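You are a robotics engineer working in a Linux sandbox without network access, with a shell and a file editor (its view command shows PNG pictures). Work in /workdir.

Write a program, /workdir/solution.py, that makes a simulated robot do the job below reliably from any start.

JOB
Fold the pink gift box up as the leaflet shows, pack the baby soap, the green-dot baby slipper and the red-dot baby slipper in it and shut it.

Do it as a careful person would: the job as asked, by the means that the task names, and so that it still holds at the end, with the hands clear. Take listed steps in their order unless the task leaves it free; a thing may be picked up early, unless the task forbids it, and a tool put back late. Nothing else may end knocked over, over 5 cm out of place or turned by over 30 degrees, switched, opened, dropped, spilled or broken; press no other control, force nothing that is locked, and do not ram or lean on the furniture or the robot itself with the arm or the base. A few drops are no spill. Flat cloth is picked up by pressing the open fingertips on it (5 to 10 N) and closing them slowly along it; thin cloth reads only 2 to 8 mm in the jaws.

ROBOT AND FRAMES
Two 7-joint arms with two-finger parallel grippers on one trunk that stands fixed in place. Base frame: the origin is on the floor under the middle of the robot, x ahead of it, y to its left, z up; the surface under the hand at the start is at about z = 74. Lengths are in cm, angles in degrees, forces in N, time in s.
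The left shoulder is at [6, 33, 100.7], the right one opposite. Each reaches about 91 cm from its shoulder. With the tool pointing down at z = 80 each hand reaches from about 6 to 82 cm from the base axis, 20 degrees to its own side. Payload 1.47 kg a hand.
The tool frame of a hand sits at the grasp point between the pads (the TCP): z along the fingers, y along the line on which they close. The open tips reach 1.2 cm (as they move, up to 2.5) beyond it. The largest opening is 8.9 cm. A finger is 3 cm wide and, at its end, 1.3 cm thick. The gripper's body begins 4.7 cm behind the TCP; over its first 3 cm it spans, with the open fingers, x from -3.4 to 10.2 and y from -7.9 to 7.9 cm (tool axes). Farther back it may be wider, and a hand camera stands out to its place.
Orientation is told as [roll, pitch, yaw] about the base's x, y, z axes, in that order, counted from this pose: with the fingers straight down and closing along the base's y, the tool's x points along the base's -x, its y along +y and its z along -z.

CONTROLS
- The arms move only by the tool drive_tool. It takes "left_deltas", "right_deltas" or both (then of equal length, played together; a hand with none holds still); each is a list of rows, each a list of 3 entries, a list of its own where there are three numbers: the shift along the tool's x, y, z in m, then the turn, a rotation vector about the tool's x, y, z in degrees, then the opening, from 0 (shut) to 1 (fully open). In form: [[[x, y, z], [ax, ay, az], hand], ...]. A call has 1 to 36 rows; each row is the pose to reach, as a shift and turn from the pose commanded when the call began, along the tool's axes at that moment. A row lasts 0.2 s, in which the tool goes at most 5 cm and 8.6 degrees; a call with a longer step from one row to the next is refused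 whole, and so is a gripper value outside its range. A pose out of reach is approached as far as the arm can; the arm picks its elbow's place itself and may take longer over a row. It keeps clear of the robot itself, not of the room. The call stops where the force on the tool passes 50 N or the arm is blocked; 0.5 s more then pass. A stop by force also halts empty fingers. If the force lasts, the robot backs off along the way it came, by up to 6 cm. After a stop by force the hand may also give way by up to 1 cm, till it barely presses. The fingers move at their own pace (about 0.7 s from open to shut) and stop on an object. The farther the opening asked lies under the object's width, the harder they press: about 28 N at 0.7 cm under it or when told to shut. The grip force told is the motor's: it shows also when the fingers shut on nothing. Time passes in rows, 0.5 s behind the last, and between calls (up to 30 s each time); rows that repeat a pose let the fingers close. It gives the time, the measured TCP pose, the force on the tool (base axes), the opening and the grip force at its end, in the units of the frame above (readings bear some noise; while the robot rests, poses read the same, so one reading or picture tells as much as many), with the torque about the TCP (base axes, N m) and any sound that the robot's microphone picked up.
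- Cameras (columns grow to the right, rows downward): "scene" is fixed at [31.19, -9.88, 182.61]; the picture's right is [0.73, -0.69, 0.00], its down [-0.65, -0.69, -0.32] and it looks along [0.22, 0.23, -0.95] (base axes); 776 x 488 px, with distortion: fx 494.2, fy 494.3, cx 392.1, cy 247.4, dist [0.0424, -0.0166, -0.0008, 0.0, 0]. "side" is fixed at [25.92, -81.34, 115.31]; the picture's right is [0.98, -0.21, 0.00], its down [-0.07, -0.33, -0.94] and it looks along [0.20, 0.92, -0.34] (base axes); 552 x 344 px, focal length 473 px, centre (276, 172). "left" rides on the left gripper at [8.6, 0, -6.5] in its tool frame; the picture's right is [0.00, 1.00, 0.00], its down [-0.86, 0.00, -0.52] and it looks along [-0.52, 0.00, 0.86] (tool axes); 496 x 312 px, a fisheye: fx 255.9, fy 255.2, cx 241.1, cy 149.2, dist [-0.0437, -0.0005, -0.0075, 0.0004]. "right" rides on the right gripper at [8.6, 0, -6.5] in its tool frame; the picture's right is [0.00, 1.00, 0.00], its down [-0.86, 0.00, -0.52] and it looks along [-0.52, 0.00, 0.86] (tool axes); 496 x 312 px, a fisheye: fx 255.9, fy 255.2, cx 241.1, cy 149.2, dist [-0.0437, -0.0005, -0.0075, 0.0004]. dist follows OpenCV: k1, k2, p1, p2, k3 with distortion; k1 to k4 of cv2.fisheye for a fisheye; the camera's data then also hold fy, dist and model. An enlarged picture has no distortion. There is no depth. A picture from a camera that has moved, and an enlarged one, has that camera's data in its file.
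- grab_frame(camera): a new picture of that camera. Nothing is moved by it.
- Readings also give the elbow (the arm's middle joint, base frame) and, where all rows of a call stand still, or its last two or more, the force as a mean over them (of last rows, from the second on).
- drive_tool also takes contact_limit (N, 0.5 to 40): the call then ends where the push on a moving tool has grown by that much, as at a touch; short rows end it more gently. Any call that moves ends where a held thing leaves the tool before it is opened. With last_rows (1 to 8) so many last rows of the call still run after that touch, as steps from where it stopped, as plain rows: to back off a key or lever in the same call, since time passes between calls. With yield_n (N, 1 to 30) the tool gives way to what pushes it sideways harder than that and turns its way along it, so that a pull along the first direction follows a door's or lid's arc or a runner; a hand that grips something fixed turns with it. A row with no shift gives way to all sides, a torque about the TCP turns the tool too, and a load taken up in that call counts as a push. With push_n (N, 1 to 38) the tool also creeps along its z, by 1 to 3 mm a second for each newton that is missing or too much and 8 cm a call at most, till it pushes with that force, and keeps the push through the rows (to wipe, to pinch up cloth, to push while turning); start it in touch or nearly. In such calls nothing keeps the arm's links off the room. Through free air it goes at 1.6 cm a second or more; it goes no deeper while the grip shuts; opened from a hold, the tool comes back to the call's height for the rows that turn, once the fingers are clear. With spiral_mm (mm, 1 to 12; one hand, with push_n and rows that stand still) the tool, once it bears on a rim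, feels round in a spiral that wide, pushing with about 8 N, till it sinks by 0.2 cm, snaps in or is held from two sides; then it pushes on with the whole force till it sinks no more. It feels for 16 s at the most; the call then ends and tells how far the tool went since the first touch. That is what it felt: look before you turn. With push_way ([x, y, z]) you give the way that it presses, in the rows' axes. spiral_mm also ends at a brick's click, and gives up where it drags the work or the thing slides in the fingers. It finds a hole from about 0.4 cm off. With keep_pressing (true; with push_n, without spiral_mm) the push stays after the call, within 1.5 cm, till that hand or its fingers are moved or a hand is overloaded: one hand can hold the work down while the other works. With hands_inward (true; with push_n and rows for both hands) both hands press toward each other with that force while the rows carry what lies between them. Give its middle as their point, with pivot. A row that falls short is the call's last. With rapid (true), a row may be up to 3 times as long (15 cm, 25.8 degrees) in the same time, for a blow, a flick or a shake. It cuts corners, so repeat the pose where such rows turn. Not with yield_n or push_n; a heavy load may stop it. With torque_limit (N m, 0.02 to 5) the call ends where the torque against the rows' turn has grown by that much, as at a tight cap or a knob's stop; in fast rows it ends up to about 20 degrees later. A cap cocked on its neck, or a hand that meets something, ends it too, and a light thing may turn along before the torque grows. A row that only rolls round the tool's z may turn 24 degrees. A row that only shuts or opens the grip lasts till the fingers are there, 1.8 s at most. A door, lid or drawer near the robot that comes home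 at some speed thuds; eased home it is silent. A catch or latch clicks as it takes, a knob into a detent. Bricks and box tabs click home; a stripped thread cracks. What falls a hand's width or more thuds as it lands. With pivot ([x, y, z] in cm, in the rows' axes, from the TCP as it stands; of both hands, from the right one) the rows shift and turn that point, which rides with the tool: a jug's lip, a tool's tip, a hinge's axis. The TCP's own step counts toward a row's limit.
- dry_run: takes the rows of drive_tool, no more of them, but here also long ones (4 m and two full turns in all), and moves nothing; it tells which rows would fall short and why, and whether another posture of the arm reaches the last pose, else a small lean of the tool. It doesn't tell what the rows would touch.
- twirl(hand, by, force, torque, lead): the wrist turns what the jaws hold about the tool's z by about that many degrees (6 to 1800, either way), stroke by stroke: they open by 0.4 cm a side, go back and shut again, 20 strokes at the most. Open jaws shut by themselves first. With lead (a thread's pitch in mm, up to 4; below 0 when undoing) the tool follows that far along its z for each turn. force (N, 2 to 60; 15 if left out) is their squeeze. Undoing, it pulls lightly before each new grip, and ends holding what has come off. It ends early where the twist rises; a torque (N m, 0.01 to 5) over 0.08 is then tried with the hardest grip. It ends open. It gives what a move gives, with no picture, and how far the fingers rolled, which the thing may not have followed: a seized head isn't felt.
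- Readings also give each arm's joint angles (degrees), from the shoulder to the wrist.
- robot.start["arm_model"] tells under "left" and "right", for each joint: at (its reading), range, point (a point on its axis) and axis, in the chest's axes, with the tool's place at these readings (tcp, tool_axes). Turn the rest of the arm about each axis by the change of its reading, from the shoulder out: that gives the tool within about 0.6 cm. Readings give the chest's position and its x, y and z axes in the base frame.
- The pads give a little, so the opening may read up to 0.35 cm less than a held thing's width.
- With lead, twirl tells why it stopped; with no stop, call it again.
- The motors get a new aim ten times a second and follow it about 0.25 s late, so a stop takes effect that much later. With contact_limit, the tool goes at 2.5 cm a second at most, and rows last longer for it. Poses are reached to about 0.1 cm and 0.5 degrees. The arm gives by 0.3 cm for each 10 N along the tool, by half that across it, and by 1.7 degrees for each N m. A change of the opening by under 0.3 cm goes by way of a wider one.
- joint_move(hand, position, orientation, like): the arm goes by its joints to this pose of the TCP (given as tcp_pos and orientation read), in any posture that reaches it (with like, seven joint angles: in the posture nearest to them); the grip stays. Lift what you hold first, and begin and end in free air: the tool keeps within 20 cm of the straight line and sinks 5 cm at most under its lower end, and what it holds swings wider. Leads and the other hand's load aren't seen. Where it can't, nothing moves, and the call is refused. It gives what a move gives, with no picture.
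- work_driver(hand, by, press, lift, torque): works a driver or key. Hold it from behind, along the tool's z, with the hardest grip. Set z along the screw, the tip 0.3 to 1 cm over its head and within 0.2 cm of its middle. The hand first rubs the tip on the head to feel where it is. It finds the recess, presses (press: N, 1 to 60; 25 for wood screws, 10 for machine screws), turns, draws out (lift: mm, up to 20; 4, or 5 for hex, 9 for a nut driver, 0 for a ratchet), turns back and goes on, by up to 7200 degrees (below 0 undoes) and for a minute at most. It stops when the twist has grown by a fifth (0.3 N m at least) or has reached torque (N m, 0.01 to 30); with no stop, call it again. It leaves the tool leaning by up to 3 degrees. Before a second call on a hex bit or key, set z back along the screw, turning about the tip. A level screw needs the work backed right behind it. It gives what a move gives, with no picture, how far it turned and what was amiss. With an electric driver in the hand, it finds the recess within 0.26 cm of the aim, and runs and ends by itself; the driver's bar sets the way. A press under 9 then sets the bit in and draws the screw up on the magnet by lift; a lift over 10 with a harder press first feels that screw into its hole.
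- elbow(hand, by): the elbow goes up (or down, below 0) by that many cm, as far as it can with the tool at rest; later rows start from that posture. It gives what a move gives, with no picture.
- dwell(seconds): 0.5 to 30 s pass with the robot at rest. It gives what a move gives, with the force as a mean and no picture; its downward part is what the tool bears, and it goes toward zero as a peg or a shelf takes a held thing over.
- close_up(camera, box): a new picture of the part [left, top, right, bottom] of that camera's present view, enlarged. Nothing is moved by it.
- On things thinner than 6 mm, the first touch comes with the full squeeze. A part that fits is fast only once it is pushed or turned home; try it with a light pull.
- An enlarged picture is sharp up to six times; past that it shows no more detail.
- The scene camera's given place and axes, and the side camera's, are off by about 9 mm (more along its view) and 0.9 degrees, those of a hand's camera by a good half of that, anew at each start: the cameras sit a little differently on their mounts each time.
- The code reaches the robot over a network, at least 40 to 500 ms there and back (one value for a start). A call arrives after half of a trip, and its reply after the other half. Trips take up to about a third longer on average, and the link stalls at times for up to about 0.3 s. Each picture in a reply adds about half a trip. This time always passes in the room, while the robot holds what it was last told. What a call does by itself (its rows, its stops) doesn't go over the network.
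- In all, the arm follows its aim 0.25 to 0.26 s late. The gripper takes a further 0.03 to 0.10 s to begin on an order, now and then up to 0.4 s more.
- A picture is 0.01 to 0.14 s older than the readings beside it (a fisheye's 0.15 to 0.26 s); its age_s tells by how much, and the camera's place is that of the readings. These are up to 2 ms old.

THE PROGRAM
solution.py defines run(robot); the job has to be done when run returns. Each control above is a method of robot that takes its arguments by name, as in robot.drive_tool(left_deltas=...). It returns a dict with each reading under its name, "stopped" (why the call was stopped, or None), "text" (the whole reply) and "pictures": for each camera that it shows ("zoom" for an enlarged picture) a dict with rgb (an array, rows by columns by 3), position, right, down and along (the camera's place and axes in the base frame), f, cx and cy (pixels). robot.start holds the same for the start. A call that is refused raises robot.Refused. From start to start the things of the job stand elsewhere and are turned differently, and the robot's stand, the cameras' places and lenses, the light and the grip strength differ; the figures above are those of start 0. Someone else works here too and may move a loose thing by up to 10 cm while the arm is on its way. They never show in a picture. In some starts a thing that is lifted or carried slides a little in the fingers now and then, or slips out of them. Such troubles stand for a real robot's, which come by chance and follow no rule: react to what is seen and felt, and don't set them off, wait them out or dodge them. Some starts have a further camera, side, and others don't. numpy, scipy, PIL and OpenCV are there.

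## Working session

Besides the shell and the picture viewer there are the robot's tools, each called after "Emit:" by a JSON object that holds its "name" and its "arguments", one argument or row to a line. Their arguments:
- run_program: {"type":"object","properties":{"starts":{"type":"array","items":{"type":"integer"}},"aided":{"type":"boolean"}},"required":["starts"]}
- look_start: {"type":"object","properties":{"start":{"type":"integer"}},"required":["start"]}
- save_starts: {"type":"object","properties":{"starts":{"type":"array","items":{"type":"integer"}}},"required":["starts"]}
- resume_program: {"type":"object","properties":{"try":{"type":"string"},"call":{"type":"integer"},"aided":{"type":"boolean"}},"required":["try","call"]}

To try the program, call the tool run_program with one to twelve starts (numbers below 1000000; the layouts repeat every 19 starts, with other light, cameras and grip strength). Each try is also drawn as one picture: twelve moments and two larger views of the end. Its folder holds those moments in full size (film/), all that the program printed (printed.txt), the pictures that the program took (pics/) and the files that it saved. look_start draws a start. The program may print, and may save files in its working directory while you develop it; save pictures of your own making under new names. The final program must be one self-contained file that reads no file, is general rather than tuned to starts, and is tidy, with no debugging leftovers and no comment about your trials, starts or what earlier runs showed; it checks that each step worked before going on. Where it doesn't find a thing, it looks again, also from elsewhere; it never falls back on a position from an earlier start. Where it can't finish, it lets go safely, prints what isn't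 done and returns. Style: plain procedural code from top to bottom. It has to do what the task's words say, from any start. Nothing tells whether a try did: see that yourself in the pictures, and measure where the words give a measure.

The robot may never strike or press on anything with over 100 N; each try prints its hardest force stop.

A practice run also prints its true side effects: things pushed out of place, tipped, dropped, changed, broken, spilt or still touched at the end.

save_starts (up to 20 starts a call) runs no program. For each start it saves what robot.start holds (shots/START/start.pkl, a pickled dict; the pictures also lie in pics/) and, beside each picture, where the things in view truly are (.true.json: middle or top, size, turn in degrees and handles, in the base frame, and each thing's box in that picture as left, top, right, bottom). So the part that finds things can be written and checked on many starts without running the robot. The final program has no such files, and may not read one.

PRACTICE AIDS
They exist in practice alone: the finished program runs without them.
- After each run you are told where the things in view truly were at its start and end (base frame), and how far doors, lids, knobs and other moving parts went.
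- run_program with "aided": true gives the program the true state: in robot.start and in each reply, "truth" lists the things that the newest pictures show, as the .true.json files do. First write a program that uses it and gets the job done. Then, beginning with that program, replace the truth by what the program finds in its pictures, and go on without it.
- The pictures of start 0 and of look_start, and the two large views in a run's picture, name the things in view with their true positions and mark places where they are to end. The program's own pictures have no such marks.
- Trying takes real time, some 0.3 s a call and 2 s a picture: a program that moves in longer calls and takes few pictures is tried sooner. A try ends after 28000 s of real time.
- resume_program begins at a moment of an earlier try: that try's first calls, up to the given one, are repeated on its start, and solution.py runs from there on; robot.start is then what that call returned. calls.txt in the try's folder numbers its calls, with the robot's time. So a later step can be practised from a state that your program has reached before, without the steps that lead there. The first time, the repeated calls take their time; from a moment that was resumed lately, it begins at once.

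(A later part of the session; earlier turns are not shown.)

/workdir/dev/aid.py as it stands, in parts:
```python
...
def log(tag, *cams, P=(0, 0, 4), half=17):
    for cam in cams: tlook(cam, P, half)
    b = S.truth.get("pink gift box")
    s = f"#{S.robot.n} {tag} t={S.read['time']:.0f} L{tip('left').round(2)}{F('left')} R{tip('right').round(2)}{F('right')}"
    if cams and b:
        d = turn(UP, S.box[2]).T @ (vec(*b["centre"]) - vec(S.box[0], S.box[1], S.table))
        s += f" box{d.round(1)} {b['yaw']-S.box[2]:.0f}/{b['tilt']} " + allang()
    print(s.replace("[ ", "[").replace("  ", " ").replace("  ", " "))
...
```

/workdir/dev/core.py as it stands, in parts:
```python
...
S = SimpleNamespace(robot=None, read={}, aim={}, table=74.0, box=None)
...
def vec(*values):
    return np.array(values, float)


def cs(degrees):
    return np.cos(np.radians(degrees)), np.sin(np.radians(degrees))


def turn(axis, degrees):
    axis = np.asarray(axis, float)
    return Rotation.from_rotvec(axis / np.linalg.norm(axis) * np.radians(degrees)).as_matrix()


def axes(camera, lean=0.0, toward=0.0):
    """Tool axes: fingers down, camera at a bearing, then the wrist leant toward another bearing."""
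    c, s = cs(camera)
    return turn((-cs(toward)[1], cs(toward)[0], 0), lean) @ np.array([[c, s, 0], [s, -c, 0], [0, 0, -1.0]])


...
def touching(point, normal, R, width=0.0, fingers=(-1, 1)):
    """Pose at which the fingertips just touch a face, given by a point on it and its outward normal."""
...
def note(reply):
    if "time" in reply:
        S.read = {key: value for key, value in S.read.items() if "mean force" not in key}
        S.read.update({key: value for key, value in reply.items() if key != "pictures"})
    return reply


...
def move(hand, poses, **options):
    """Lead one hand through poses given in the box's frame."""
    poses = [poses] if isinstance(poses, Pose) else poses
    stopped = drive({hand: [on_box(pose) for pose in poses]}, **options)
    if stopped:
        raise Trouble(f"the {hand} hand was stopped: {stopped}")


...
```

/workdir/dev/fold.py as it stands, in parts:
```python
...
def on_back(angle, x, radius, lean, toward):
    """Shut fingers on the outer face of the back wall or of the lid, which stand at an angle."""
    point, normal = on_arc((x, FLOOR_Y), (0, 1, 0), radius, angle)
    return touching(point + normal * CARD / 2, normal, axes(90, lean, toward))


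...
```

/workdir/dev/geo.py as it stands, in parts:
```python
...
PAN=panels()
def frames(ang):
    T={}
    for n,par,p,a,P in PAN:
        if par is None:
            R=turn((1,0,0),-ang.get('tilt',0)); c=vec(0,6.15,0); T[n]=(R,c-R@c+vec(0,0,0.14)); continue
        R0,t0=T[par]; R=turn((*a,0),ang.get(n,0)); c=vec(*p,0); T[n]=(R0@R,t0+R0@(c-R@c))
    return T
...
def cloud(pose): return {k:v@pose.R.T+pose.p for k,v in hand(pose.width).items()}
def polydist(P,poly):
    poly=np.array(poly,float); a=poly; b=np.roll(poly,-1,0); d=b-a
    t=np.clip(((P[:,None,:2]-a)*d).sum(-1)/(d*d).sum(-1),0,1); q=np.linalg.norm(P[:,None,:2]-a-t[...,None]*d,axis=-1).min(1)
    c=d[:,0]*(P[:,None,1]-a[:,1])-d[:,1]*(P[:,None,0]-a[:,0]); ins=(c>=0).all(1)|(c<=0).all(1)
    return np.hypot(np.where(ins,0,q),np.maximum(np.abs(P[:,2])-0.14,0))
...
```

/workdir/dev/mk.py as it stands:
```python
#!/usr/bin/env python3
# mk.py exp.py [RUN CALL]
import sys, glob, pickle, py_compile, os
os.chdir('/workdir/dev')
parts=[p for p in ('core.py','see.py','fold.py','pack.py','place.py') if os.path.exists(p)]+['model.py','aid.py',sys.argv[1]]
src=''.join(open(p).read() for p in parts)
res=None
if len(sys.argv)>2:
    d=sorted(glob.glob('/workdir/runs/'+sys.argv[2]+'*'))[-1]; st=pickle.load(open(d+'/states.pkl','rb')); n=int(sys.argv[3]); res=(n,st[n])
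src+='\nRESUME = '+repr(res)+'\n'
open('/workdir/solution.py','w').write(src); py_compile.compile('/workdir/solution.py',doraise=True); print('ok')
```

Emit:
{"name": "resume_program", "arguments": {
  "try": "037_start10",
  "call": 30,
  "aided": true
}}

```text
start 10: the program ran to its end; ended at 119 s after 30 calls; force stops 0; side effects: gift left inner is still touched; picture: runs/038_start10/film.png
truly, at the start (base frame, cm): pink gift box middle [45.3, 6.1, 74.1], turned -95.0 degrees; baby soap middle [54.7, 40.9, 75.2], turned -145.0 degrees; pink gift box inside top [45.7, 6.1, 74.3], turned -95.0 degrees; green-dot baby slipper middle [39.3, 36.2, 75.6], turned -107.0 degrees; red-dot baby slipper middle [48.8, -22.9, 75.6], turned -85.0 degrees; pink gift box left inner wall middle [47.1, 26.7, 74.1], turned to 0.0 degrees (shut 90.0, open 0.0); pink gift box right outer wall middle [44.1, -7.7, 74.1], turned to 0.0 degrees (shut 90.0, open 0.0); pink gift box right wall top middle [43.7, -11.1, 74.1], turned to 0.0 degrees (shut 90.0, open 0.0); pink gift box left wall top middle [46.8, 23.3, 74.1], turned to 0.0 degrees (shut 90.0, open 0.0); pink gift box right inner wall middle [43.5, -14.4, 74.1], turned to 0.0 degrees (shut 90.0, open 0.0); pink gift box right back ear middle [53.1, -7.9, 74.1], turned to 0.0 degrees (shut 90.0, open 0.0); pink gift box left front ear middle [37.4, 20.1, 74.1], turned to -0.0 degrees (shut 90.0, open 0.0); pink gift box left outer wall middle [46.5, 20.0, 74.1], turned to 0.0 degrees (shut 90.0, open 0.0); pink gift box right front ear middle [35.1, -6.2, 74.1], turned to -0.0 degrees (shut 90.0, open 0.0); pink gift box back wall middle [54.5, 5.3, 74.1], turned to -0.0 degrees (shut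 90.0, open 0.0); pink gift box right lid wing middle [62.5, -7.4, 74.1], turned to 0.0 degrees (shut 90.0, open 0.0)
truly, at the end (base frame, cm): pink gift box middle [45.0, 5.9, 74.2], turned -96.0 degrees; baby soap middle [54.7, 40.9, 75.2], turned -145.0 degrees; pink gift box inside top [45.4, 5.9, 74.3], turned -96.0 degrees; green-dot baby slipper middle [39.3, 36.2, 75.6], turned -107.0 degrees; red-dot baby slipper middle [48.8, -22.9, 75.6], turned -85.0 degrees; pink gift box left inner wall middle [47.2, 26.4, 74.1], turned to 0.2 degrees (shut 90.0, open 0.0); pink gift box left wall top middle [46.8, 23.1, 74.1], turned to -0.2 degrees (shut 90.0, open 0.0); pink gift box left outer wall middle [46.5, 19.7, 74.2], turned to -0.0 degrees (shut 90.0, open 0.0); pink gift box right lid wing middle [48.9, -6.5, 86.3], turned to 0.9 degrees (shut 90.0, open 0.0); pink gift box lid middle [50.2, 5.4, 86.2], turned to 10.8 degrees (shut 90.0, open 0.0); pink gift box left back ear middle [53.3, 18.2, 77.1], turned to -16.2 degrees (shut 90.0, open 0.0); pink gift box left front ear middle [38.1, 19.9, 76.0], turned to 0.0 degrees (shut 90.0, open 0.0); pink gift box right back ear middle [50.6, -7.9, 77.1], turned to -16.2 degrees (shut 90.0, open 0.0); pink gift box back wall middle [51.2, 5.3, 77.2], turned to 89.1 degrees (shut 90.0, open 0.0); pink gift box tuck flap middle [48.7, 5.5, 94.7], turned to -0.0 degrees (shut 90.0, open 0.0); pink gift box left lid wing middle [51.4, 17.3, 86.3], turned to 0.3 degrees (shut 90.0, open 0.0)
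truly, parts that move: pink gift box left inner wall turns from 90 (shut) to 0 (open) degrees: 0 at the start, 0 to 0.3 on the way, 0.2 at the end; pink gift box right outer wall turns from 90 (shut) to 0 (open) degrees: 0 at the start, 0 to 0.3 on the way, 0 at the end; pink gift box right wall top turns from 90 (shut) to 0 (open) degrees: 0 at the start, 0 to 0 on the way, -0 at the end; pink gift box left wall top turns from 90 (shut) to 0 (open) degrees: 0 at the start, -0.2 to 0 on the way, -0.2 at the end; pink gift box right inner wall turns from 90 (shut) to 0 (open) degrees: 0 at the start, 0 to 0 on the way, -0 at the end; pink gift box right back ear turns from 90 (shut) to 0 (open) degrees: 0 at the start, -33.3 to 0.1 on the way, -16.2 at the end; pink gift box left front ear turns from 90 (shut) to 0 (open) degrees: -0 at the start, -0 to -0 on the way, 0 at the end; pink gift box left outer wall turns from 90 (shut) to 0 (open) degrees: 0 at the start, 0 to 2.2 on the way, -0 at the end
#34 under t=83 L[-20.62 0.08 0.6 ][-0.1 -3.1 19.4] R[11.79 19.22 5.32][0.4 0.3 -0.3] box[0.2 0.1 0.2] 0/0 back=40 front=51
#36 face42 t=86 L[-20.62 0.08 0.6 ][0.3 -2.2 18.4] R[11.67 17.14 7.56][-0.1 -0.2 -0.6] box[0.2 0.1 0.2] 0/0 back=45 front=51 Rwing=1
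#38 face55 t=89 L[-20.62 0.08 0.6 ][0.1 -1.8 18.4] R[11.29 14.85 9.3 ][-0.3 -0.1 -0.3] box[0.2 0.1 0.2] 0/0 back=55 front=51 Rwing=2
#40 face68 t=92 L[-20.62 0.08 0.59][0.3 -2.7 18.1] R[10.12 12.09 10.42][0.4 0.6 -0.3] box[0.2 0.1 0.3] 0/1 back=68 front=51 lid=2 Rwing=2
#42 face80 t=94 L[-20.62 0.07 0.59][-0.1 -2.6 18.4] R[8.68 9.81 11.36][0.2 0.9 -0. ] box[0.2 0.1 0.5] 0/2 back=79 front=51 Louter=2 lid=2 Rwing=1
#44 face92 t=97 L[-20.61 0.07 0.59][-0.2 -2.5 18.2] R[7.71 7.39 11.86][0.7 1.2 -0.3] box[0.2 0. 0.6] 0/2 back=91 front=51 Louter=2 lid=3 Rwing=1
#46 face104 t=99 L[-20.61 0.06 0.59][0.5 -2.8 17.8] R[6.51 4.85 11.47][0.6 1.6 -0.2] box[0.2 0. 0.3] 0/1 back=103 front=51 Louter=1 lid=4 Rwing=1
#48 face116 t=102 L[-20.61 0.06 0.59][0.2 -2.7 18.2] R[5.61 2.5 10.34][0.4 0.8 0.4] box[0.2 -0.1 0.2] 0/0 back=115 front=51 lid=4 Rwing=1
#50 face128 t=104 L[-20.61 0.06 0.59][0.1 -2.7 18.5] R[4.57 0.88 8.63][0. 0.9 1.1] box[0.2 -0.1 0.2] 0/0 back=127 front=51 lid=4 Rwing=1
#52 face140 t=107 L[-20.61 0.06 0.59][0.2 -2.4 18.1] R[3.77 -0.48 6.66][0.7 2.4 2.3] box[0.2 -0.1 0.2] 0/0 back=137 front=51 Lbear=-3 lid=8 Rbear=-3 Rwing=1
#54 face151 t=109 L[-20.61 0.06 0.59][-0. -2.5 18.3] R[2.89 -1.16 5.11][3. 2.3 4.7] box[0.2 -0.1 0.2] 0/0 back=141 front=51 Lbear=-10 lid=21 Rbear=-10 Rwing=1
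#56 face160 t=112 L[-20.61 0.07 0.58][-0. -2.7 18. ] R[2.8 -1.55 4.16][3.8 -1.9 14. ] box[0.2 -0.1 0.1] 0/0 back=146 front=51 Lbear=-21 lid=26 Rbear=-21 Rwing=1
#58 face168 t=114 L[-20.61 0.09 0.58][0.3 -3.2 18.5] R[2.81 -1.84 3.62][1.2 8.4 16.8] box[0.2 -0.1 0.1] 0/0 back=150 front=41 Lbear=-33 lid=23 Rbear=-33 Rwing=1
#60 rest t=119 L[-20.61 0.09 0.58][-0.6 -2.7 18.3] R[6.64 10.95 11.09][-0. 0.4 -0.4] box[0.2 -0.3 0.2] -1/0 back=89 front=41 Lbear=-16 lid=11 Rbear=-16 Rwing=1
```

```bash
cd /workdir; cat > dev/e3.py <<'E'


def main():
    def pose(a):
        return on_back(a, np.interp(a, (80, 140), (9, 4)), np.interp(a, (80, 140), (12, 9)), np.interp(a, (60, 140), (58, 23)), 25)
    for hold in (0, 4, 12, 30):
        move("right", [pose(a) for a in range(70 if hold else 110, 136, 13)] + [pose(135)], step=2)
        if hold: note(S.robot.dwell(seconds=hold))
        log(f"hold{hold}", "side", P=(0, 5, 8))
        move("right", [pose(a) for a in range(125, 55, -13)], step=2)
        log("rest", "side", P=(0, 5, 8))
        note(S.robot.dwell(seconds=10))
        log("later", "side", P=(0, 5, 8))
E
dev/mk.py e3.py 038 46
```

```text
ok
```

Emit:
{"name": "resume_program", "arguments": {
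  "try": "038_start10",
  "call": 46,
  "aided": true
}}

```text
start 10: the program ran to its end; ended at 225 s after 28 calls; force stops 0; side effects: gift left inner is still touched; picture: runs/039_start10/film.png
truly, at the start (base frame, cm): pink gift box middle [45.3, 6.1, 74.1], turned -95.0 degrees; baby soap middle [54.7, 40.9, 75.2], turned -145.0 degrees; pink gift box inside top [45.7, 6.1, 74.3], turned -95.0 degrees; green-dot baby slipper middle [39.3, 36.2, 75.6], turned -107.0 degrees; red-dot baby slipper middle [48.8, -22.9, 75.6], turned -85.0 degrees; pink gift box left inner wall middle [47.1, 26.7, 74.1], turned to 0.0 degrees (shut 90.0, open 0.0); pink gift box right outer wall middle [44.1, -7.7, 74.1], turned to 0.0 degrees (shut 90.0, open 0.0); pink gift box right wall top middle [43.7, -11.1, 74.1], turned to 0.0 degrees (shut 90.0, open 0.0); pink gift box left wall top middle [46.8, 23.3, 74.1], turned to 0.0 degrees (shut 90.0, open 0.0); pink gift box right inner wall middle [43.5, -14.4, 74.1], turned to 0.0 degrees (shut 90.0, open 0.0); pink gift box right back ear middle [53.1, -7.9, 74.1], turned to 0.0 degrees (shut 90.0, open 0.0); pink gift box left front ear middle [37.4, 20.1, 74.1], turned to -0.0 degrees (shut 90.0, open 0.0); pink gift box left outer wall middle [46.5, 20.0, 74.1], turned to 0.0 degrees (shut 90.0, open 0.0); pink gift box right front ear middle [35.1, -6.2, 74.1], turned to -0.0 degrees (shut 90.0, open 0.0); pink gift box back wall middle [54.5, 5.3, 74.1], turned to -0.0 degrees (shut 90.0, open 0.0); pink gift box right lid wing middle [62.5, -7.4, 74.1], turned to 0.0 degrees (shut 90.0, open 0.0)
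truly, at the end (base frame, cm): pink gift box middle [45.2, 5.9, 74.2], turned -95.0 degrees; baby soap middle [54.7, 40.9, 75.2], turned -145.0 degrees; pink gift box inside top [45.6, 5.9, 74.3], turned -95.0 degrees; green-dot baby slipper middle [39.3, 36.2, 75.6], turned -107.0 degrees; red-dot baby slipper middle [48.8, -22.9, 75.6], turned -85.0 degrees; pink gift box left inner wall middle [47.2, 26.4, 74.1], turned to 0.2 degrees (shut 90.0, open 0.0); pink gift box left wall top middle [46.9, 23.1, 74.1], turned to -0.2 degrees (shut 90.0, open 0.0); pink gift box right lid wing middle [52.7, -6.8, 86.1], turned to 1.3 degrees (shut 90.0, open 0.0); pink gift box left outer wall middle [46.6, 19.7, 74.2], turned to -0.0 degrees (shut 90.0, open 0.0); pink gift box left back ear middle [53.3, 18.4, 77.0], turned to -0.8 degrees (shut 90.0, open 0.0); pink gift box left front ear middle [38.5, 19.8, 76.4], turned to 0.0 degrees (shut 90.0, open 0.0); pink gift box right back ear middle [50.8, -7.9, 77.0], turned to -0.8 degrees (shut 90.0, open 0.0); pink gift box lid middle [53.9, 5.1, 86.0], turned to 1.3 degrees (shut 90.0, open 0.0); pink gift box tuck flap middle [55.6, 4.9, 94.5], turned to -0.0 degrees (shut 90.0, open 0.0); pink gift box back wall middle [52.0, 5.3, 77.1], turned to 77.3 degrees (shut 90.0, open 0.0); pink gift box left lid wing middle [55.0, 17.0, 86.1], turned to 0.3 degrees (shut 90.0, open 0.0)
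truly, parts that move: pink gift box left inner wall turns from 90 (shut) to 0 (open) degrees: 0 at the start, 0 to 0.3 on the way, 0.2 at the end; pink gift box right outer wall turns from 90 (shut) to 0 (open) degrees: 0 at the start, 0 to 0 on the way, 0 at the end; pink gift box right wall top turns from 90 (shut) to 0 (open) degrees: 0 at the start, 0 to 0 on the way, -0 at the end; pink gift box left wall top turns from 90 (shut) to 0 (open) degrees: 0 at the start, -0.2 to 0.1 on the way, -0.2 at the end; pink gift box right inner wall turns from 90 (shut) to 0 (open) degrees: 0 at the start, 0 to 0 on the way, -0 at the end; pink gift box right back ear turns from 90 (shut) to 0 (open) degrees: 0 at the start, -0.8 to 0.1 on the way, -0.8 at the end; pink gift box left front ear turns from 90 (shut) to 0 (open) degrees: -0 at the start, -0 to -0 on the way, 0 at the end; pink gift box left outer wall turns from 90 (shut) to 0 (open) degrees: 0 at the start, 0 to 2.2 on the way, -0 at the end
#49 hold0 t=101 L[-20.61 0.06 0.59][0.2 -2.4 18.8] R[3.98 1.08 6.68][1.4 0.5 2.6] box[0.2 -0.1 0.2] 0/0 back=134 front=51 lid=4 Rwing=1
#51 rest t=105 L[-20.61 0.06 0.58][0.6 -3.3 18.9] R[8.63 13.71 9.46][-0.5 -0.3 -0.3] box[0.2 -0.1 0.2] 0/0 back=67 front=51 lid=1 Rwing=1
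#53 later t=117 L[-20.61 0.07 0.58][0.2 -2.5 18. ] R[8.65 13.68 9.44][0.1 -0. 0. ] box[0.2 0. 0.2] 0/0 back=67 front=51 lid=1 Rwing=1
#56 hold4 t=126 L[-20.61 0.07 0.58][0.4 -2.3 17.9] R[4.09 0.9 6.68][-0.5 0.7 2. ] box[0.2 0. 0.2] 0/0 back=135 front=51 Lbear=-1 lid=4 Rbear=-1 Rwing=1
#58 rest t=129 L[-20.61 0.07 0.57][0.7 -2.6 18.1] R[8.83 13.67 9.54][-1.1 -0.3 0.6] box[0.2 0. 0.2] 0/0 back=76 front=51 Lbear=-1 lid=1 Rbear=-1 Rwing=1
#60 later t=141 L[-20.61 0.07 0.57][0.2 -2.4 17.7] R[8.82 13.62 9.51][-0. -0. 0.] box[0.2 0. 0.2] 0/0 back=76 front=51 Lbear=-1 lid=1 Rbear=-1 Rwing=1
#63 hold12 t=158 L[-20.61 0.08 0.57][0.3 -2.3 17.5] R[4.08 1.17 6.54][-0.7 0.8 1.5] box[0.2 0. 0.2] 0/0 back=135 front=51 Lbear=-1 lid=2 Rbear=-1 Rwing=1
#65 rest t=162 L[-20.61 0.09 0.58][0. -2.3 17.5] R[8.55 13.6 9.5 ][0.8 -0.5 -1. ] box[0.2 0. 0.2] 0/0 back=77 front=51 Lbear=-1 lid=1 Rbear=-1 Rwing=1
#67 later t=174 L[-20.61 0.09 0.58][0.3 -2.2 17.3] R[8.55 13.59 9.5 ][-0.1 -0.1 -0.1] box[0.2 0. 0.2] 0/0 back=77 front=51 Lbear=-1 lid=1 Rbear=-1 Rwing=1
#70 hold30 t=209 L[-20.61 0.09 0.58][0.4 -2.1 17.1] R[4.07 1.14 6.74][0.3 0.7 0.8] box[0.2 -0.1 0.2] 0/0 back=134 front=51 Lbear=-1 lid=3 Rbear=-1 Rwing=1
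#72 rest t=212 L[-20.61 0.09 0.57][0.4 -2.1 17.2] R[8.55 13.54 9.67][-0.5 0.6 0.3] box[0.2 -0.1 0.2] 0/0 back=77 front=51 Lbear=-1 lid=1 Rbear=-1 Rwing=1
#74 later t=224 L[-20.61 0.1 0.57][0.4 -2. 16.9] R[8.61 13.55 9.68][-0. 0.1 0. ] box[0.2 -0.1 0.2] 0/0 back=77 front=51 Lbear=-1 lid=1 Rbear=-1 Rwing=1
```

```bash
cd /workdir; cat >> dev/geo.py <<'E'
def clearance(ang,pose,skip=(),sub=3):
    T=frames(ang); best=(9,'')
    for k,P in cloud(pose).items():
        P=P[::sub]
        if not k.startswith('pad'): best=min(best,(P[:,2].min(),k+'/table'))
        for n,_,_,_,poly in PAN:
            if n in skip and (k.startswith('pad') or k.startswith('link')): continue
            if k.startswith('pad') and n in('floor','Router','Rtop','Rinner'): continue
            R,t=T[n]; Q=(P-t)@R; Q=Q[np.abs(Q[:,2])<best[0]+0.2]
            if len(Q): best=min(best,(polydist(Q,poly).min(),k+'/'+n))
    return best
E
cat > dev/g1.py <<'E'
from geo import *
exec(open('fold.py').read())
def ear(a,R,end,wall=82,r=4.3,z=1.8):
    c,s=cs(a); tilt=turn((1,0,0),-end*(90-wall))
    pt=vec(10.5,end*6.15,0.14)+tilt@vec(r*c,-end*r*s,z-0.14-r*s*np.sin(np.radians(90-wall))*0.5); n=tilt@vec(s,end*c,0)
    return touching(pt+0.14*n,n,R)
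for end,name,wall in ((1,'Rbear',82),(-1,'Rfear',90)):
  res=[]
  for cam in (-50,-25,0,25,50,70,90):
    for lean in (25,35,45,52):
        for tw in (-40,-20,0,20):
            R=axes(cam,lean,tw); w=(9,'')
            for a in (-20,0,20,45,70,95,120,140):
                ang={'back':82,'front':90,name:max(a,0)}
                if end==-1: ang['Rbear']=82
                c=clearance(ang,ear(a,R,end,wall),skip=(name,),sub=7); w=min(w,(c[0],c[1]+f'@{a}'))
                if w[0]<0.4: break
            res.append((round(w[0],2),cam,lean,tw,w[1]))
  res.sort(reverse=True); print(name); [print(r) for r in res[:12]]
E
cd dev; time python3 g1.py
```

```text
Rbear
(np.float64(0.71), 50, 45, -20, 'knuckle-/Rwing@45')
(np.float64(0.59), -50, 45, -20, 'cam/Rfear@140')
(np.float64(0.52), -25, 45, 0, 'cam/Rinner@120')
(np.float64(0.52), -50, 35, -20, 'cam/Rfear@140')
(np.float64(0.47), 90, 45, -40, 'sbox/Rfear@140')
(np.float64(0.38), 0, 35, 20, 'body/Rwing@95')
(np.float64(0.38), -50, 45, -40, 'cam/table@70')
(np.float64(0.37), 25, 35, -40, 'knuckle+/Rfear@95')
(np.float64(0.37), 0, 45, 0, 'cam/table@0')
(np.float64(0.35), -25, 52, 20, 'cam/table@45')
(np.float64(0.32), 70, 52, -40, 'knuckle-/Rwing@-20')
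(np.float64(0.31), -25, 35, 20, 'body/Rwing@-20')
Rfear
(np.float64(1.14), -50, 25, 0, 'link-/Rbear@140')
(np.float64(1.13), -50, 35, 0, 'link-/Rbear@140')
(np.float64(1.12), -50, 25, -20, 'link+/front@120')
(np.float64(1.1), -50, 45, 0, 'link-/Rbear@140')
(np.float64(0.97), 25, 35, -20, 'link+/front@140')
(np.float64(0.93), 25, 35, 0, 'link-/Rbear@120')
(np.float64(0.92), 25, 25, 0, 'link-/Rbear@120')
(np.float64(0.87), 25, 45, -20, 'link+/front@140')
(np.float64(0.86), -25, 35, 0, 'link+/front@140')
(np.float64(0.86), -50, 35, -20, 'link+/front@120')
(np.float64(0.84), -25, 25, 0, 'link+/front@140')
(np.float64(0.8), 50, 25, 0, 'pad-/Rbear@120')
real	0m14.337s
user	0m14.205s
sys	0m0.169s
```

```bash
cd /workdir; cat > dev/g2.py <<'E'
from geo import *
exec(open('fold.py').read())
import itertools
def ear(a,R,end,wall=82,r=4.3,z=1.8):
    c,s=cs(a); tilt=turn((1,0,0),-end*(90-wall))
    pt=vec(10.5,end*6.15,0.14)+tilt@vec(r*c,-end*r*s,z-0.14-r*s*np.sin(np.radians(90-wall))*0.5); n=tilt@vec(s,end*c,0)
    return touching(pt+0.14*n,n,R)
G=list(itertools.product((-45,-20,0,20,45,70,90,110),(15,25,35,42,50),(-80,-60,-40,-20,0,20)))
Rs=[axes(*g) for g in G]; q=Rotation.from_matrix(np.array(Rs)).as_quat(); D=np.degrees(2*np.arccos(np.abs(q@q.T).clip(0,1)))
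A=(-22,0,20,45,70,95,120,140)
C=np.zeros((len(A),len(G))); N={}
for i,a in enumerate(A):
    for j,R in enumerate(Rs):
        c=min(clearance({'back':b,'front':90,'Rbear':max(a,0)},ear(a,R,1,b),skip=('Rbear',),sub=7) for b in (80,85)); C[i,j]=c[0]; N[i,j]=c[1]
    o=np.argsort(-C[i])[:4]; print(a,[(G[j],round(C[i,j],1)) for j in o])
for lim in (15,22,30):
    best=np.minimum(C[0],2); back=[]
    for i in range(1,len(A)):
        M=np.where(D<=lim,best[None,:]-D*1e-4,-1); k=M.argmax(1); back.append(k); best=np.minimum(M.max(1),C[i])+0.01*np.minimum(C[i],2)
    j=best.argmax(); path=[j]
    for k in back[::-1]: j=k[j]; path.append(j)
    print(lim,[(a,G[j],round(C[i,j],1),N[i,j]) for i,(a,j) in enumerate(zip(A,path[::-1]))])
E
cd dev; time python3 g2.py | sed 's/np.float64//g'
```

```text
-22 [((70, 35, 20), (2.7)), ((45, 42, 0), (2.4)), ((70, 42, 20), (2.3)), ((20, 42, -20), (1.9))]
0 [((110, 50, -40), (3.1)), ((90, 50, -60), (2.8)), ((0, 42, -40), (2.6)), ((20, 35, -20), (2.5))]
20 [((90, 42, -60), (3.2)), ((110, 50, -40), (3.1)), ((20, 35, 0), (2.7)), ((0, 35, -40), (2.7))]
45 [((70, 35, -60), (3.2)), ((90, 42, -40), (3.1)), ((90, 35, -40), (3.0)), ((0, 35, -20), (2.8))]
70 [((70, 35, -40), (2.9)), ((70, 35, -60), (2.8)), ((90, 42, -40), (2.5)), ((-45, 35, -20), (2.5))]
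95 [((-45, 25, -20), (2.5)), ((-20, 35, 0), (2.2)), ((70, 35, -40), (2.1)), ((-45, 15, -40), (2.1))]
120 [((-45, 25, -20), (2.2)), ((-45, 35, -20), (2.1)), ((-45, 15, -40), (2.0)), ((70, 42, 0), (2.0))]
140 [((70, 42, 0), (1.5)), ((90, 35, -80), (1.3)), ((-45, 25, -20), (1.2)), ((-45, 42, -20), (1.1))]
15 [(-22, (90, 50, -60), (1.2), 'body/Rwing'), (0, (90, 50, -60), (2.8), 'body/Rwing'), (20, (90, 42, -60), (3.2), 'cam/Rwing'), (45, (90, 42, -60), (2.4), 'cam/Rwing'), (70, (90, 42, -40), (2.5), 'pad-/back'), (95, (90, 42, -60), (1.6), 'sbox/Rfear'), (120, (90, 35, -60), (1.4), 'body/Rfear'), (140, (90, 35, -80), (1.3), 'body/front')]
22 [(-22, (110, 50, -40), (1.5), 'body/Rwing'), (0, (110, 50, -40), (3.1), 'body/Rwing'), (20, (90, 42, -40), (2.6), 'body/Rwing'), (45, (90, 42, -40), (3.1), 'knuckle+/Rinner'), (70, (70, 35, -40), (2.9), 'pad-/back'), (95, (70, 35, -20), (2.0), 'pad-/back'), (120, (70, 42, 0), (2.0), 'knuckle+/Rinner'), (140, (70, 42, 0), (1.5), 'body/Rwing')]
30 [(-22, (70, 42, 20), (2.3), 'knuckle+/table'), (0, (70, 42, 0), (1.6), 'body/Rwing'), (20, (70, 42, -40), (1.7), 'knuckle-/Rwing'), (45, (70, 42, -40), (2.0), 'knuckle+/Rinner'), (70, (70, 42, -40), (2.0), 'knuckle+/Rinner'), (95, (70, 42, -40), (2.0), 'knuckle+/Rinner'), (120, (70, 42, 0), (2.0), 'knuckle+/Rinner'), (140, (70, 42, 0), (1.5), 'body/Rwing')]
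real	0m43.264s
user	0m43.357s
sys	0m0.105s
```

```bash
cd /workdir/dev; ls -la; cat core.py; cat fold.py
```

```text
total 100
drwxr-xr-x 2 agent agent 4096 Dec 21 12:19 .
drwxr-xr-x 8 agent agent 4096 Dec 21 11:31 ..
-rw-r--r-- 1 agent agent 3664 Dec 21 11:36 aid.py
-rw-r--r-- 1 agent agent 8656 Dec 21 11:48 core.py
-rw-r--r-- 1 agent agent 1001 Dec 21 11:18 e1.py
-rw-r--r-- 1 agent agent  580 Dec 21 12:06 e2.py
-rw-r--r-- 1 agent agent 2555 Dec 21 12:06 e2_full.py
-rw-r--r-- 1 agent agent  587 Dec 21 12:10 e3.py
-rw-r--r-- 1 agent agent 2368 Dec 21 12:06 fold.py
-rw-r--r-- 1 agent agent  909 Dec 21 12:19 g1.py
-rw-r--r-- 1 agent agent 1260 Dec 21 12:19 g2.py
-rw-r--r-- 1 agent agent 6569 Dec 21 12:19 geo.py
-rw-r--r-- 1 agent agent 9044 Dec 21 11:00 lib0.py
-rw-r--r-- 1 agent agent 2817 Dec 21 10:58 lib1.py
-rwxr-xr-x 1 agent agent  602 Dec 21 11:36 mk.py
-rw-r--r-- 1 agent agent 1440 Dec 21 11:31 model.py
-rw-r--r-- 1 agent agent  910 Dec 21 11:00 show.py
-rw-r--r-- 1 agent agent 1099 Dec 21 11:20 t1.py
-rw-r--r-- 1 agent agent  288 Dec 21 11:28 t2.py
-rw-r--r-- 1 agent agent 1742 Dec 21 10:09 util.py
from collections import namedtuple
from types import SimpleNamespace

import cv2
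import numpy as np
from scipy.spatial.transform import Rotation

Pose = namedtuple("Pose", "p R width")
HANDS = ("left", "right")
UP = np.array([0.0, 0.0, 1.0])
DOWN = np.diag([-1.0, 1.0, -1.0])
OPEN = 8.9
CARD = 0.28
S = SimpleNamespace(robot=None, read={}, aim={}, table=74.0, box=None)


class Trouble(Exception):
    """A step of the job did not work."""


def vec(*values):
    return np.array(values, float)


def cs(degrees):
    return np.cos(np.radians(degrees)), np.sin(np.radians(degrees))


def turn(axis, degrees):
    axis = np.asarray(axis, float)
    return Rotation.from_rotvec(axis / np.linalg.norm(axis) * np.radians(degrees)).as_matrix()


def axes(camera, lean=0.0, toward=0.0):
    """Tool axes: fingers down, camera at a bearing, then the wrist leant toward another bearing."""
    c, s = cs(camera)
    return turn((-cs(toward)[1], cs(toward)[0], 0), lean) @ np.array([[c, s, 0], [s, -c, 0], [0, 0, -1.0]])


def reach(width):
    """How far the fingertips stand out beyond the TCP at an opening."""
    return 1.25 + 5.5 * (np.sqrt(1 - (width / 11.15 - 0.1487) ** 2) - 0.7644)


def tip_at(point, R, width=0.0, finger=0):
    """Pose with the middle of the tips, or the inner tip edge of one finger (+1 or -1), at a point."""
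    return Pose(np.asarray(point, float) - R @ vec(0, finger * width / 2, reach(width)), R, width)


TIP_SHAPE = np.array([(side * (1.1 + 0.45 * cs(a)[0]), y, 0.45 * (cs(a)[1] - 1)) for side in (-1, 1) for y in (0, 0.62)
                      for a in range(0, 91, 15)] + [(side * 0.6, 1.33, -0.8) for side in (-1, 1)])


def touching(point, normal, R, width=0.0, fingers=(-1, 1)):
    """Pose at which the fingertips just touch a face, given by a point on it and its outward normal."""
    shape = np.concatenate([TIP_SHAPE * (1, f, 1) + (0, f * width / 2, reach(width)) for f in fingers]) @ R.T
    depth = -shape @ np.asarray(normal, float)
    weight = np.exp((depth - depth.max()) / 0.2)
    spot = weight @ shape / weight.sum()
    spot -= np.asarray(normal, float) * (depth.max() + spot @ normal)
    return Pose(np.asarray(point, float) - spot, R, width)


def shifted(pose, x=0.0, y=0.0, z=0.0):
    return Pose(pose.p + (x, y, z), pose.R, pose.width)


def mirrored(pose, side):
    """The pose as it is for side +1, or its mirror image across the box's middle for side -1."""
    return Pose(pose.p * (side, 1, 1), np.diag([side, 1, 1.0]) @ pose.R @ np.diag([1.0, side, 1]), pose.width)


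def on_box(pose):
    """A pose given in the box's frame, in the base frame."""
    R = turn(UP, S.box[2])
    return Pose(vec(S.box[0], S.box[1], S.table) + R @ pose.p, R @ pose.R, pose.width)


def note(reply):
    if "time" in reply:
        S.read = {key: value for key, value in S.read.items() if "mean force" not in key}
        S.read.update({key: value for key, value in reply.items() if key != "pictures"})
    return reply


def measured(hand):
    R = Rotation.from_euler("xyz", S.read[hand + "_orientation"], degrees=True).as_matrix() @ DOWN
    return Pose(vec(*S.read[hand + "_tcp_pos"]), R, S.read[hand + "_width"])


def force(hand):
    return vec(*S.read.get(hand + "_mean force", S.read[hand + "_contact_force"]))


def angle_between(a, b):
    return np.degrees(Rotation.from_matrix(a.T @ b).magnitude())


def blend(a, b, share):
    rotation = Rotation.from_matrix(a.R.T @ b.R).as_rotvec()
    return Pose(a.p + (b.p - a.p) * share, a.R @ Rotation.from_rotvec(rotation * share).as_matrix(), b.width)


def drive(ways, step=3.5, swing=7.5, rest=0, **options):
    """Lead the hands through lists of poses in the base frame, by at most step cm and swing degrees a row."""
    rows = {hand: [] for hand in ways}
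    here = {hand: S.aim[hand] for hand in ways}
    for i in range(max(len(way) for way in ways.values())):
        there = {hand: way[min(i, len(way) - 1)] for hand, way in ways.items()}
        count = max(max(np.linalg.norm(there[h].p - here[h].p) / step, angle_between(here[h].R, there[h].R) / swing) for h in ways)
        count = max(1, int(np.ceil(count - 1e-6)))
        for hand in ways:
            rows[hand] += [blend(here[hand], there[hand], (k + 1) / count) for k in range(count)]
        here = there
    rows = {hand: way + way[-1:] * rest for hand, way in rows.items()}
    total = len(next(iter(rows.values())))
    for part in np.array_split(np.arange(total), -(-total // 36)):
        deltas = {}
        for hand in ways:
            p, R, _ = S.aim[hand]
            deltas[hand + "_deltas"] = [[(R.T @ (row.p - p) / 100).tolist(), Rotation.from_matrix(R.T @ row.R).as_rotvec(degrees=True).tolist(),
                                         float(np.clip(row.width / OPEN, 0, 1))] for row in (rows[hand][i] for i in part)]
        reply = note(S.robot.drive_tool(**deltas, **options))
        short = [key for key in reply if "out of reach" in key]
        for hand in HANDS:
            if hand in ways:
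                S.aim[hand] = rows[hand][part[-1]]
            if (reply["stopped"] and (hand in ways or hand in reply["stopped"])) or any(key.startswith(hand) for key in short):
                S.aim[hand] = measured(hand)._replace(width=S.aim[hand].width)
        if reply["stopped"] or short:
            return reply["stopped"] or reply[short[0]]
    return None


def move(hand, poses, **options):
    """Lead one hand through poses given in the box's frame."""
    poses = [poses] if isinstance(poses, Pose) else poses
    stopped = drive({hand: [on_box(pose) for pose in poses]}, **options)
    if stopped:
        raise Trouble(f"the {hand} hand was stopped: {stopped}")


def arm_chain(hand, joints):
    """The tool's place and axes, and a point on and the direction of each joint's axis."""
    model = S.robot.start["arm_model"][hand] if "arm_model" in S.robot.start else S.model[hand]
    R, t, points, directions = np.eye(3), vec(*S.read["chest position"]), [], []
    for axis, point, change in zip(model["axis"], model["point"], np.asarray(joints) - model["at"]):
        points.append(R @ point + t)
        directions.append(R @ axis)
        step = turn(axis, change)
        R, t = R @ step, t + R @ (point - step @ point)
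    return R @ model["tcp"] + t, R @ np.array(model["tool_axes"]).T, np.array(points), np.array(directions)


def posture(hand, pose):
    """Joint angles that reach a pose with the elbow up."""
    side = 1 if hand == "right" else -1
    wrist = pose.p - 22 * pose.R[:, 2] - vec(6, -33 * side, 0)
    limits = vec(170, 112, 170, 178, 170, 172, 170)
    found = []
    for roll in (0, 110, -110):
        joints = vec(side * np.degrees(np.arctan2(wrist[1], wrist[0])), 0, 0, 90, 0, 80, roll)
        for i in range(50):
            p, R, points, directions = arm_chain(hand, joints)
            error = np.r_[pose.p - p, 20 * Rotation.from_matrix(pose.R @ R.T).as_rotvec()]
            J = np.r_[np.cross(directions, p - points).T, 20 * directions.T]
            change = np.degrees(J.T @ np.linalg.solve(J @ J.T + 0.5 * np.eye(6), error))
            if i < 42:
                free = np.linalg.svd(J)[2][-1]
                change -= 0.3 * free * (free @ (vec(0, 0, 1, 0, 0.15, 0, 0) * joints))
            joints = np.clip(joints + change * min(1, 15 / (np.abs(change).max() + 1e-9)), -limits, limits)
        found.append((100 * np.linalg.norm(error) + np.abs(joints) @ (0, 0, 1, 0, 0.2, 0, 0.1), joints))
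    return min(found, key=lambda entry: entry[0])[1]


def swing_to(hand, pose):
    """Go by the joints to a pose in the base frame, with the elbow up."""
    angles = Rotation.from_matrix(pose.R @ DOWN.T).as_euler("xyz", degrees=True)
    reply = note(S.robot.joint_move(hand=hand, position=pose.p.tolist(), orientation=angles.tolist(), like=posture(hand, pose).tolist()))
    S.aim[hand] = (measured(hand) if reply["stopped"] else pose)._replace(width=S.aim[hand].width)
    if reply["stopped"]:
        raise Trouble(f"the {hand} arm was stopped: {reply['stopped']}")


def press(hand, pose, newtons):
    """Come down on the card at a touching pose and press it to the table without pulling it sideways."""
    move(hand, [shifted(pose, z=1.0), shifted(pose, z=0.2)], step=1.5)
    target, offset = on_box(pose), vec(0, 0, -newtons / 30)
    for _ in range(5):
        stopped = drive({hand: [shifted(target, *offset)]}, step=0.3, rest=2)
        if stopped:
            raise Trouble(f"the {hand} hand was stopped: {stopped}")
        push = force(hand)
        if abs(push[2] - newtons) < 2.5:
            return
        offset += (push[0] / 18, push[1] / 18, np.clip((push[2] - newtons) / 20, -0.6, 0.6))


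WALL = 6.09
FLOOR_X, FLOOR_Y = 10.83, 6.15
EDGE = FLOOR_Y + WALL


def box_force(hand):
    return turn(UP, S.box[2]).T @ force(hand)


def on_arc(hinge, outward, radius, angle):
    """A point of a panel that is folded up by an angle, and the normal of its lower face."""
    c, s = cs(angle)
    outward = np.asarray(outward, float)
    return vec(*hinge, CARD / 2) + radius * (c * outward + s * UP), s * outward - c * UP


def prise(hand, hinge, outward, radius, R, finger, newtons, angle):
    """Lift the edge of a flat panel by the grip of a finger's pad that is pressed against it."""
    outward = np.asarray(outward, float)
    edge = vec(*hinge, -0.05) + radius * outward
    move(hand, [tip_at(edge + 0.7 * outward + 1.5 * UP, R, OPEN, finger)])
    move(hand, [tip_at(edge + 0.7 * outward, R, OPEN, finger)], step=0.5)
    depth = 0.4
    for _ in range(5):
        move(hand, tip_at(edge - depth * outward, R, OPEN, finger), step=0.25, rest=2)
        push = box_force(hand)
        missing = newtons - push @ outward + 0.3 * push[2]
        log(f"pre{depth:.2f}")
        if missing < 0.8:
            break
        depth += min(missing / 9, 0.6)
    way, rise = [], 0.0
    while rise < radius * np.radians(angle):
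        rise += min(0.06 + rise / 8, 0.7)
        a = np.degrees(rise / radius)
        point = on_arc(hinge, outward, radius - depth, a)[0]
        way.append(tip_at(point - (CARD / 2 + 0.05) * UP, R, OPEN, finger))
    move(hand, way)
    return way


def pinch_front(x, tilt=0.0, width=0.0):
    """Pose that grips the upright front wall while the floor is tilted up about the back crease."""
    crease = on_arc((x, FLOOR_Y), (0, -1, 0), 2 * FLOOR_Y, tilt)[0]
    return tip_at(crease + 3.0 * UP, axes(0), width)


def on_back(angle, x, radius, lean, toward):
    """Shut fingers on the outer face of the back wall or of the lid, which stand at an angle."""
    point, normal = on_arc((x, FLOOR_Y), (0, 1, 0), radius, angle)
    return touching(point + normal * CARD / 2, normal, axes(90, lean, toward))


BACK_WAY = ((29, 11.8, 13.5, 62, 22), (42, 11.8, 13, 62, 22), (55, 11.5, 12.5, 60, 20), (68, 10.5, 12, 56, 20), (80, 9, 12, 52, 20), (92, 8, 12, 46, 20), (104, 7, 12, 40, 22),
            (116, 6, 11.5, 34, 26), (128, 5, 11, 28, 32), (140, 4, 10.5, 23, 40), (151, 3, 10, 19, 45), (160, 3, 9.5, 16, 45), (168, 3, 9.5, 14, 45))
```

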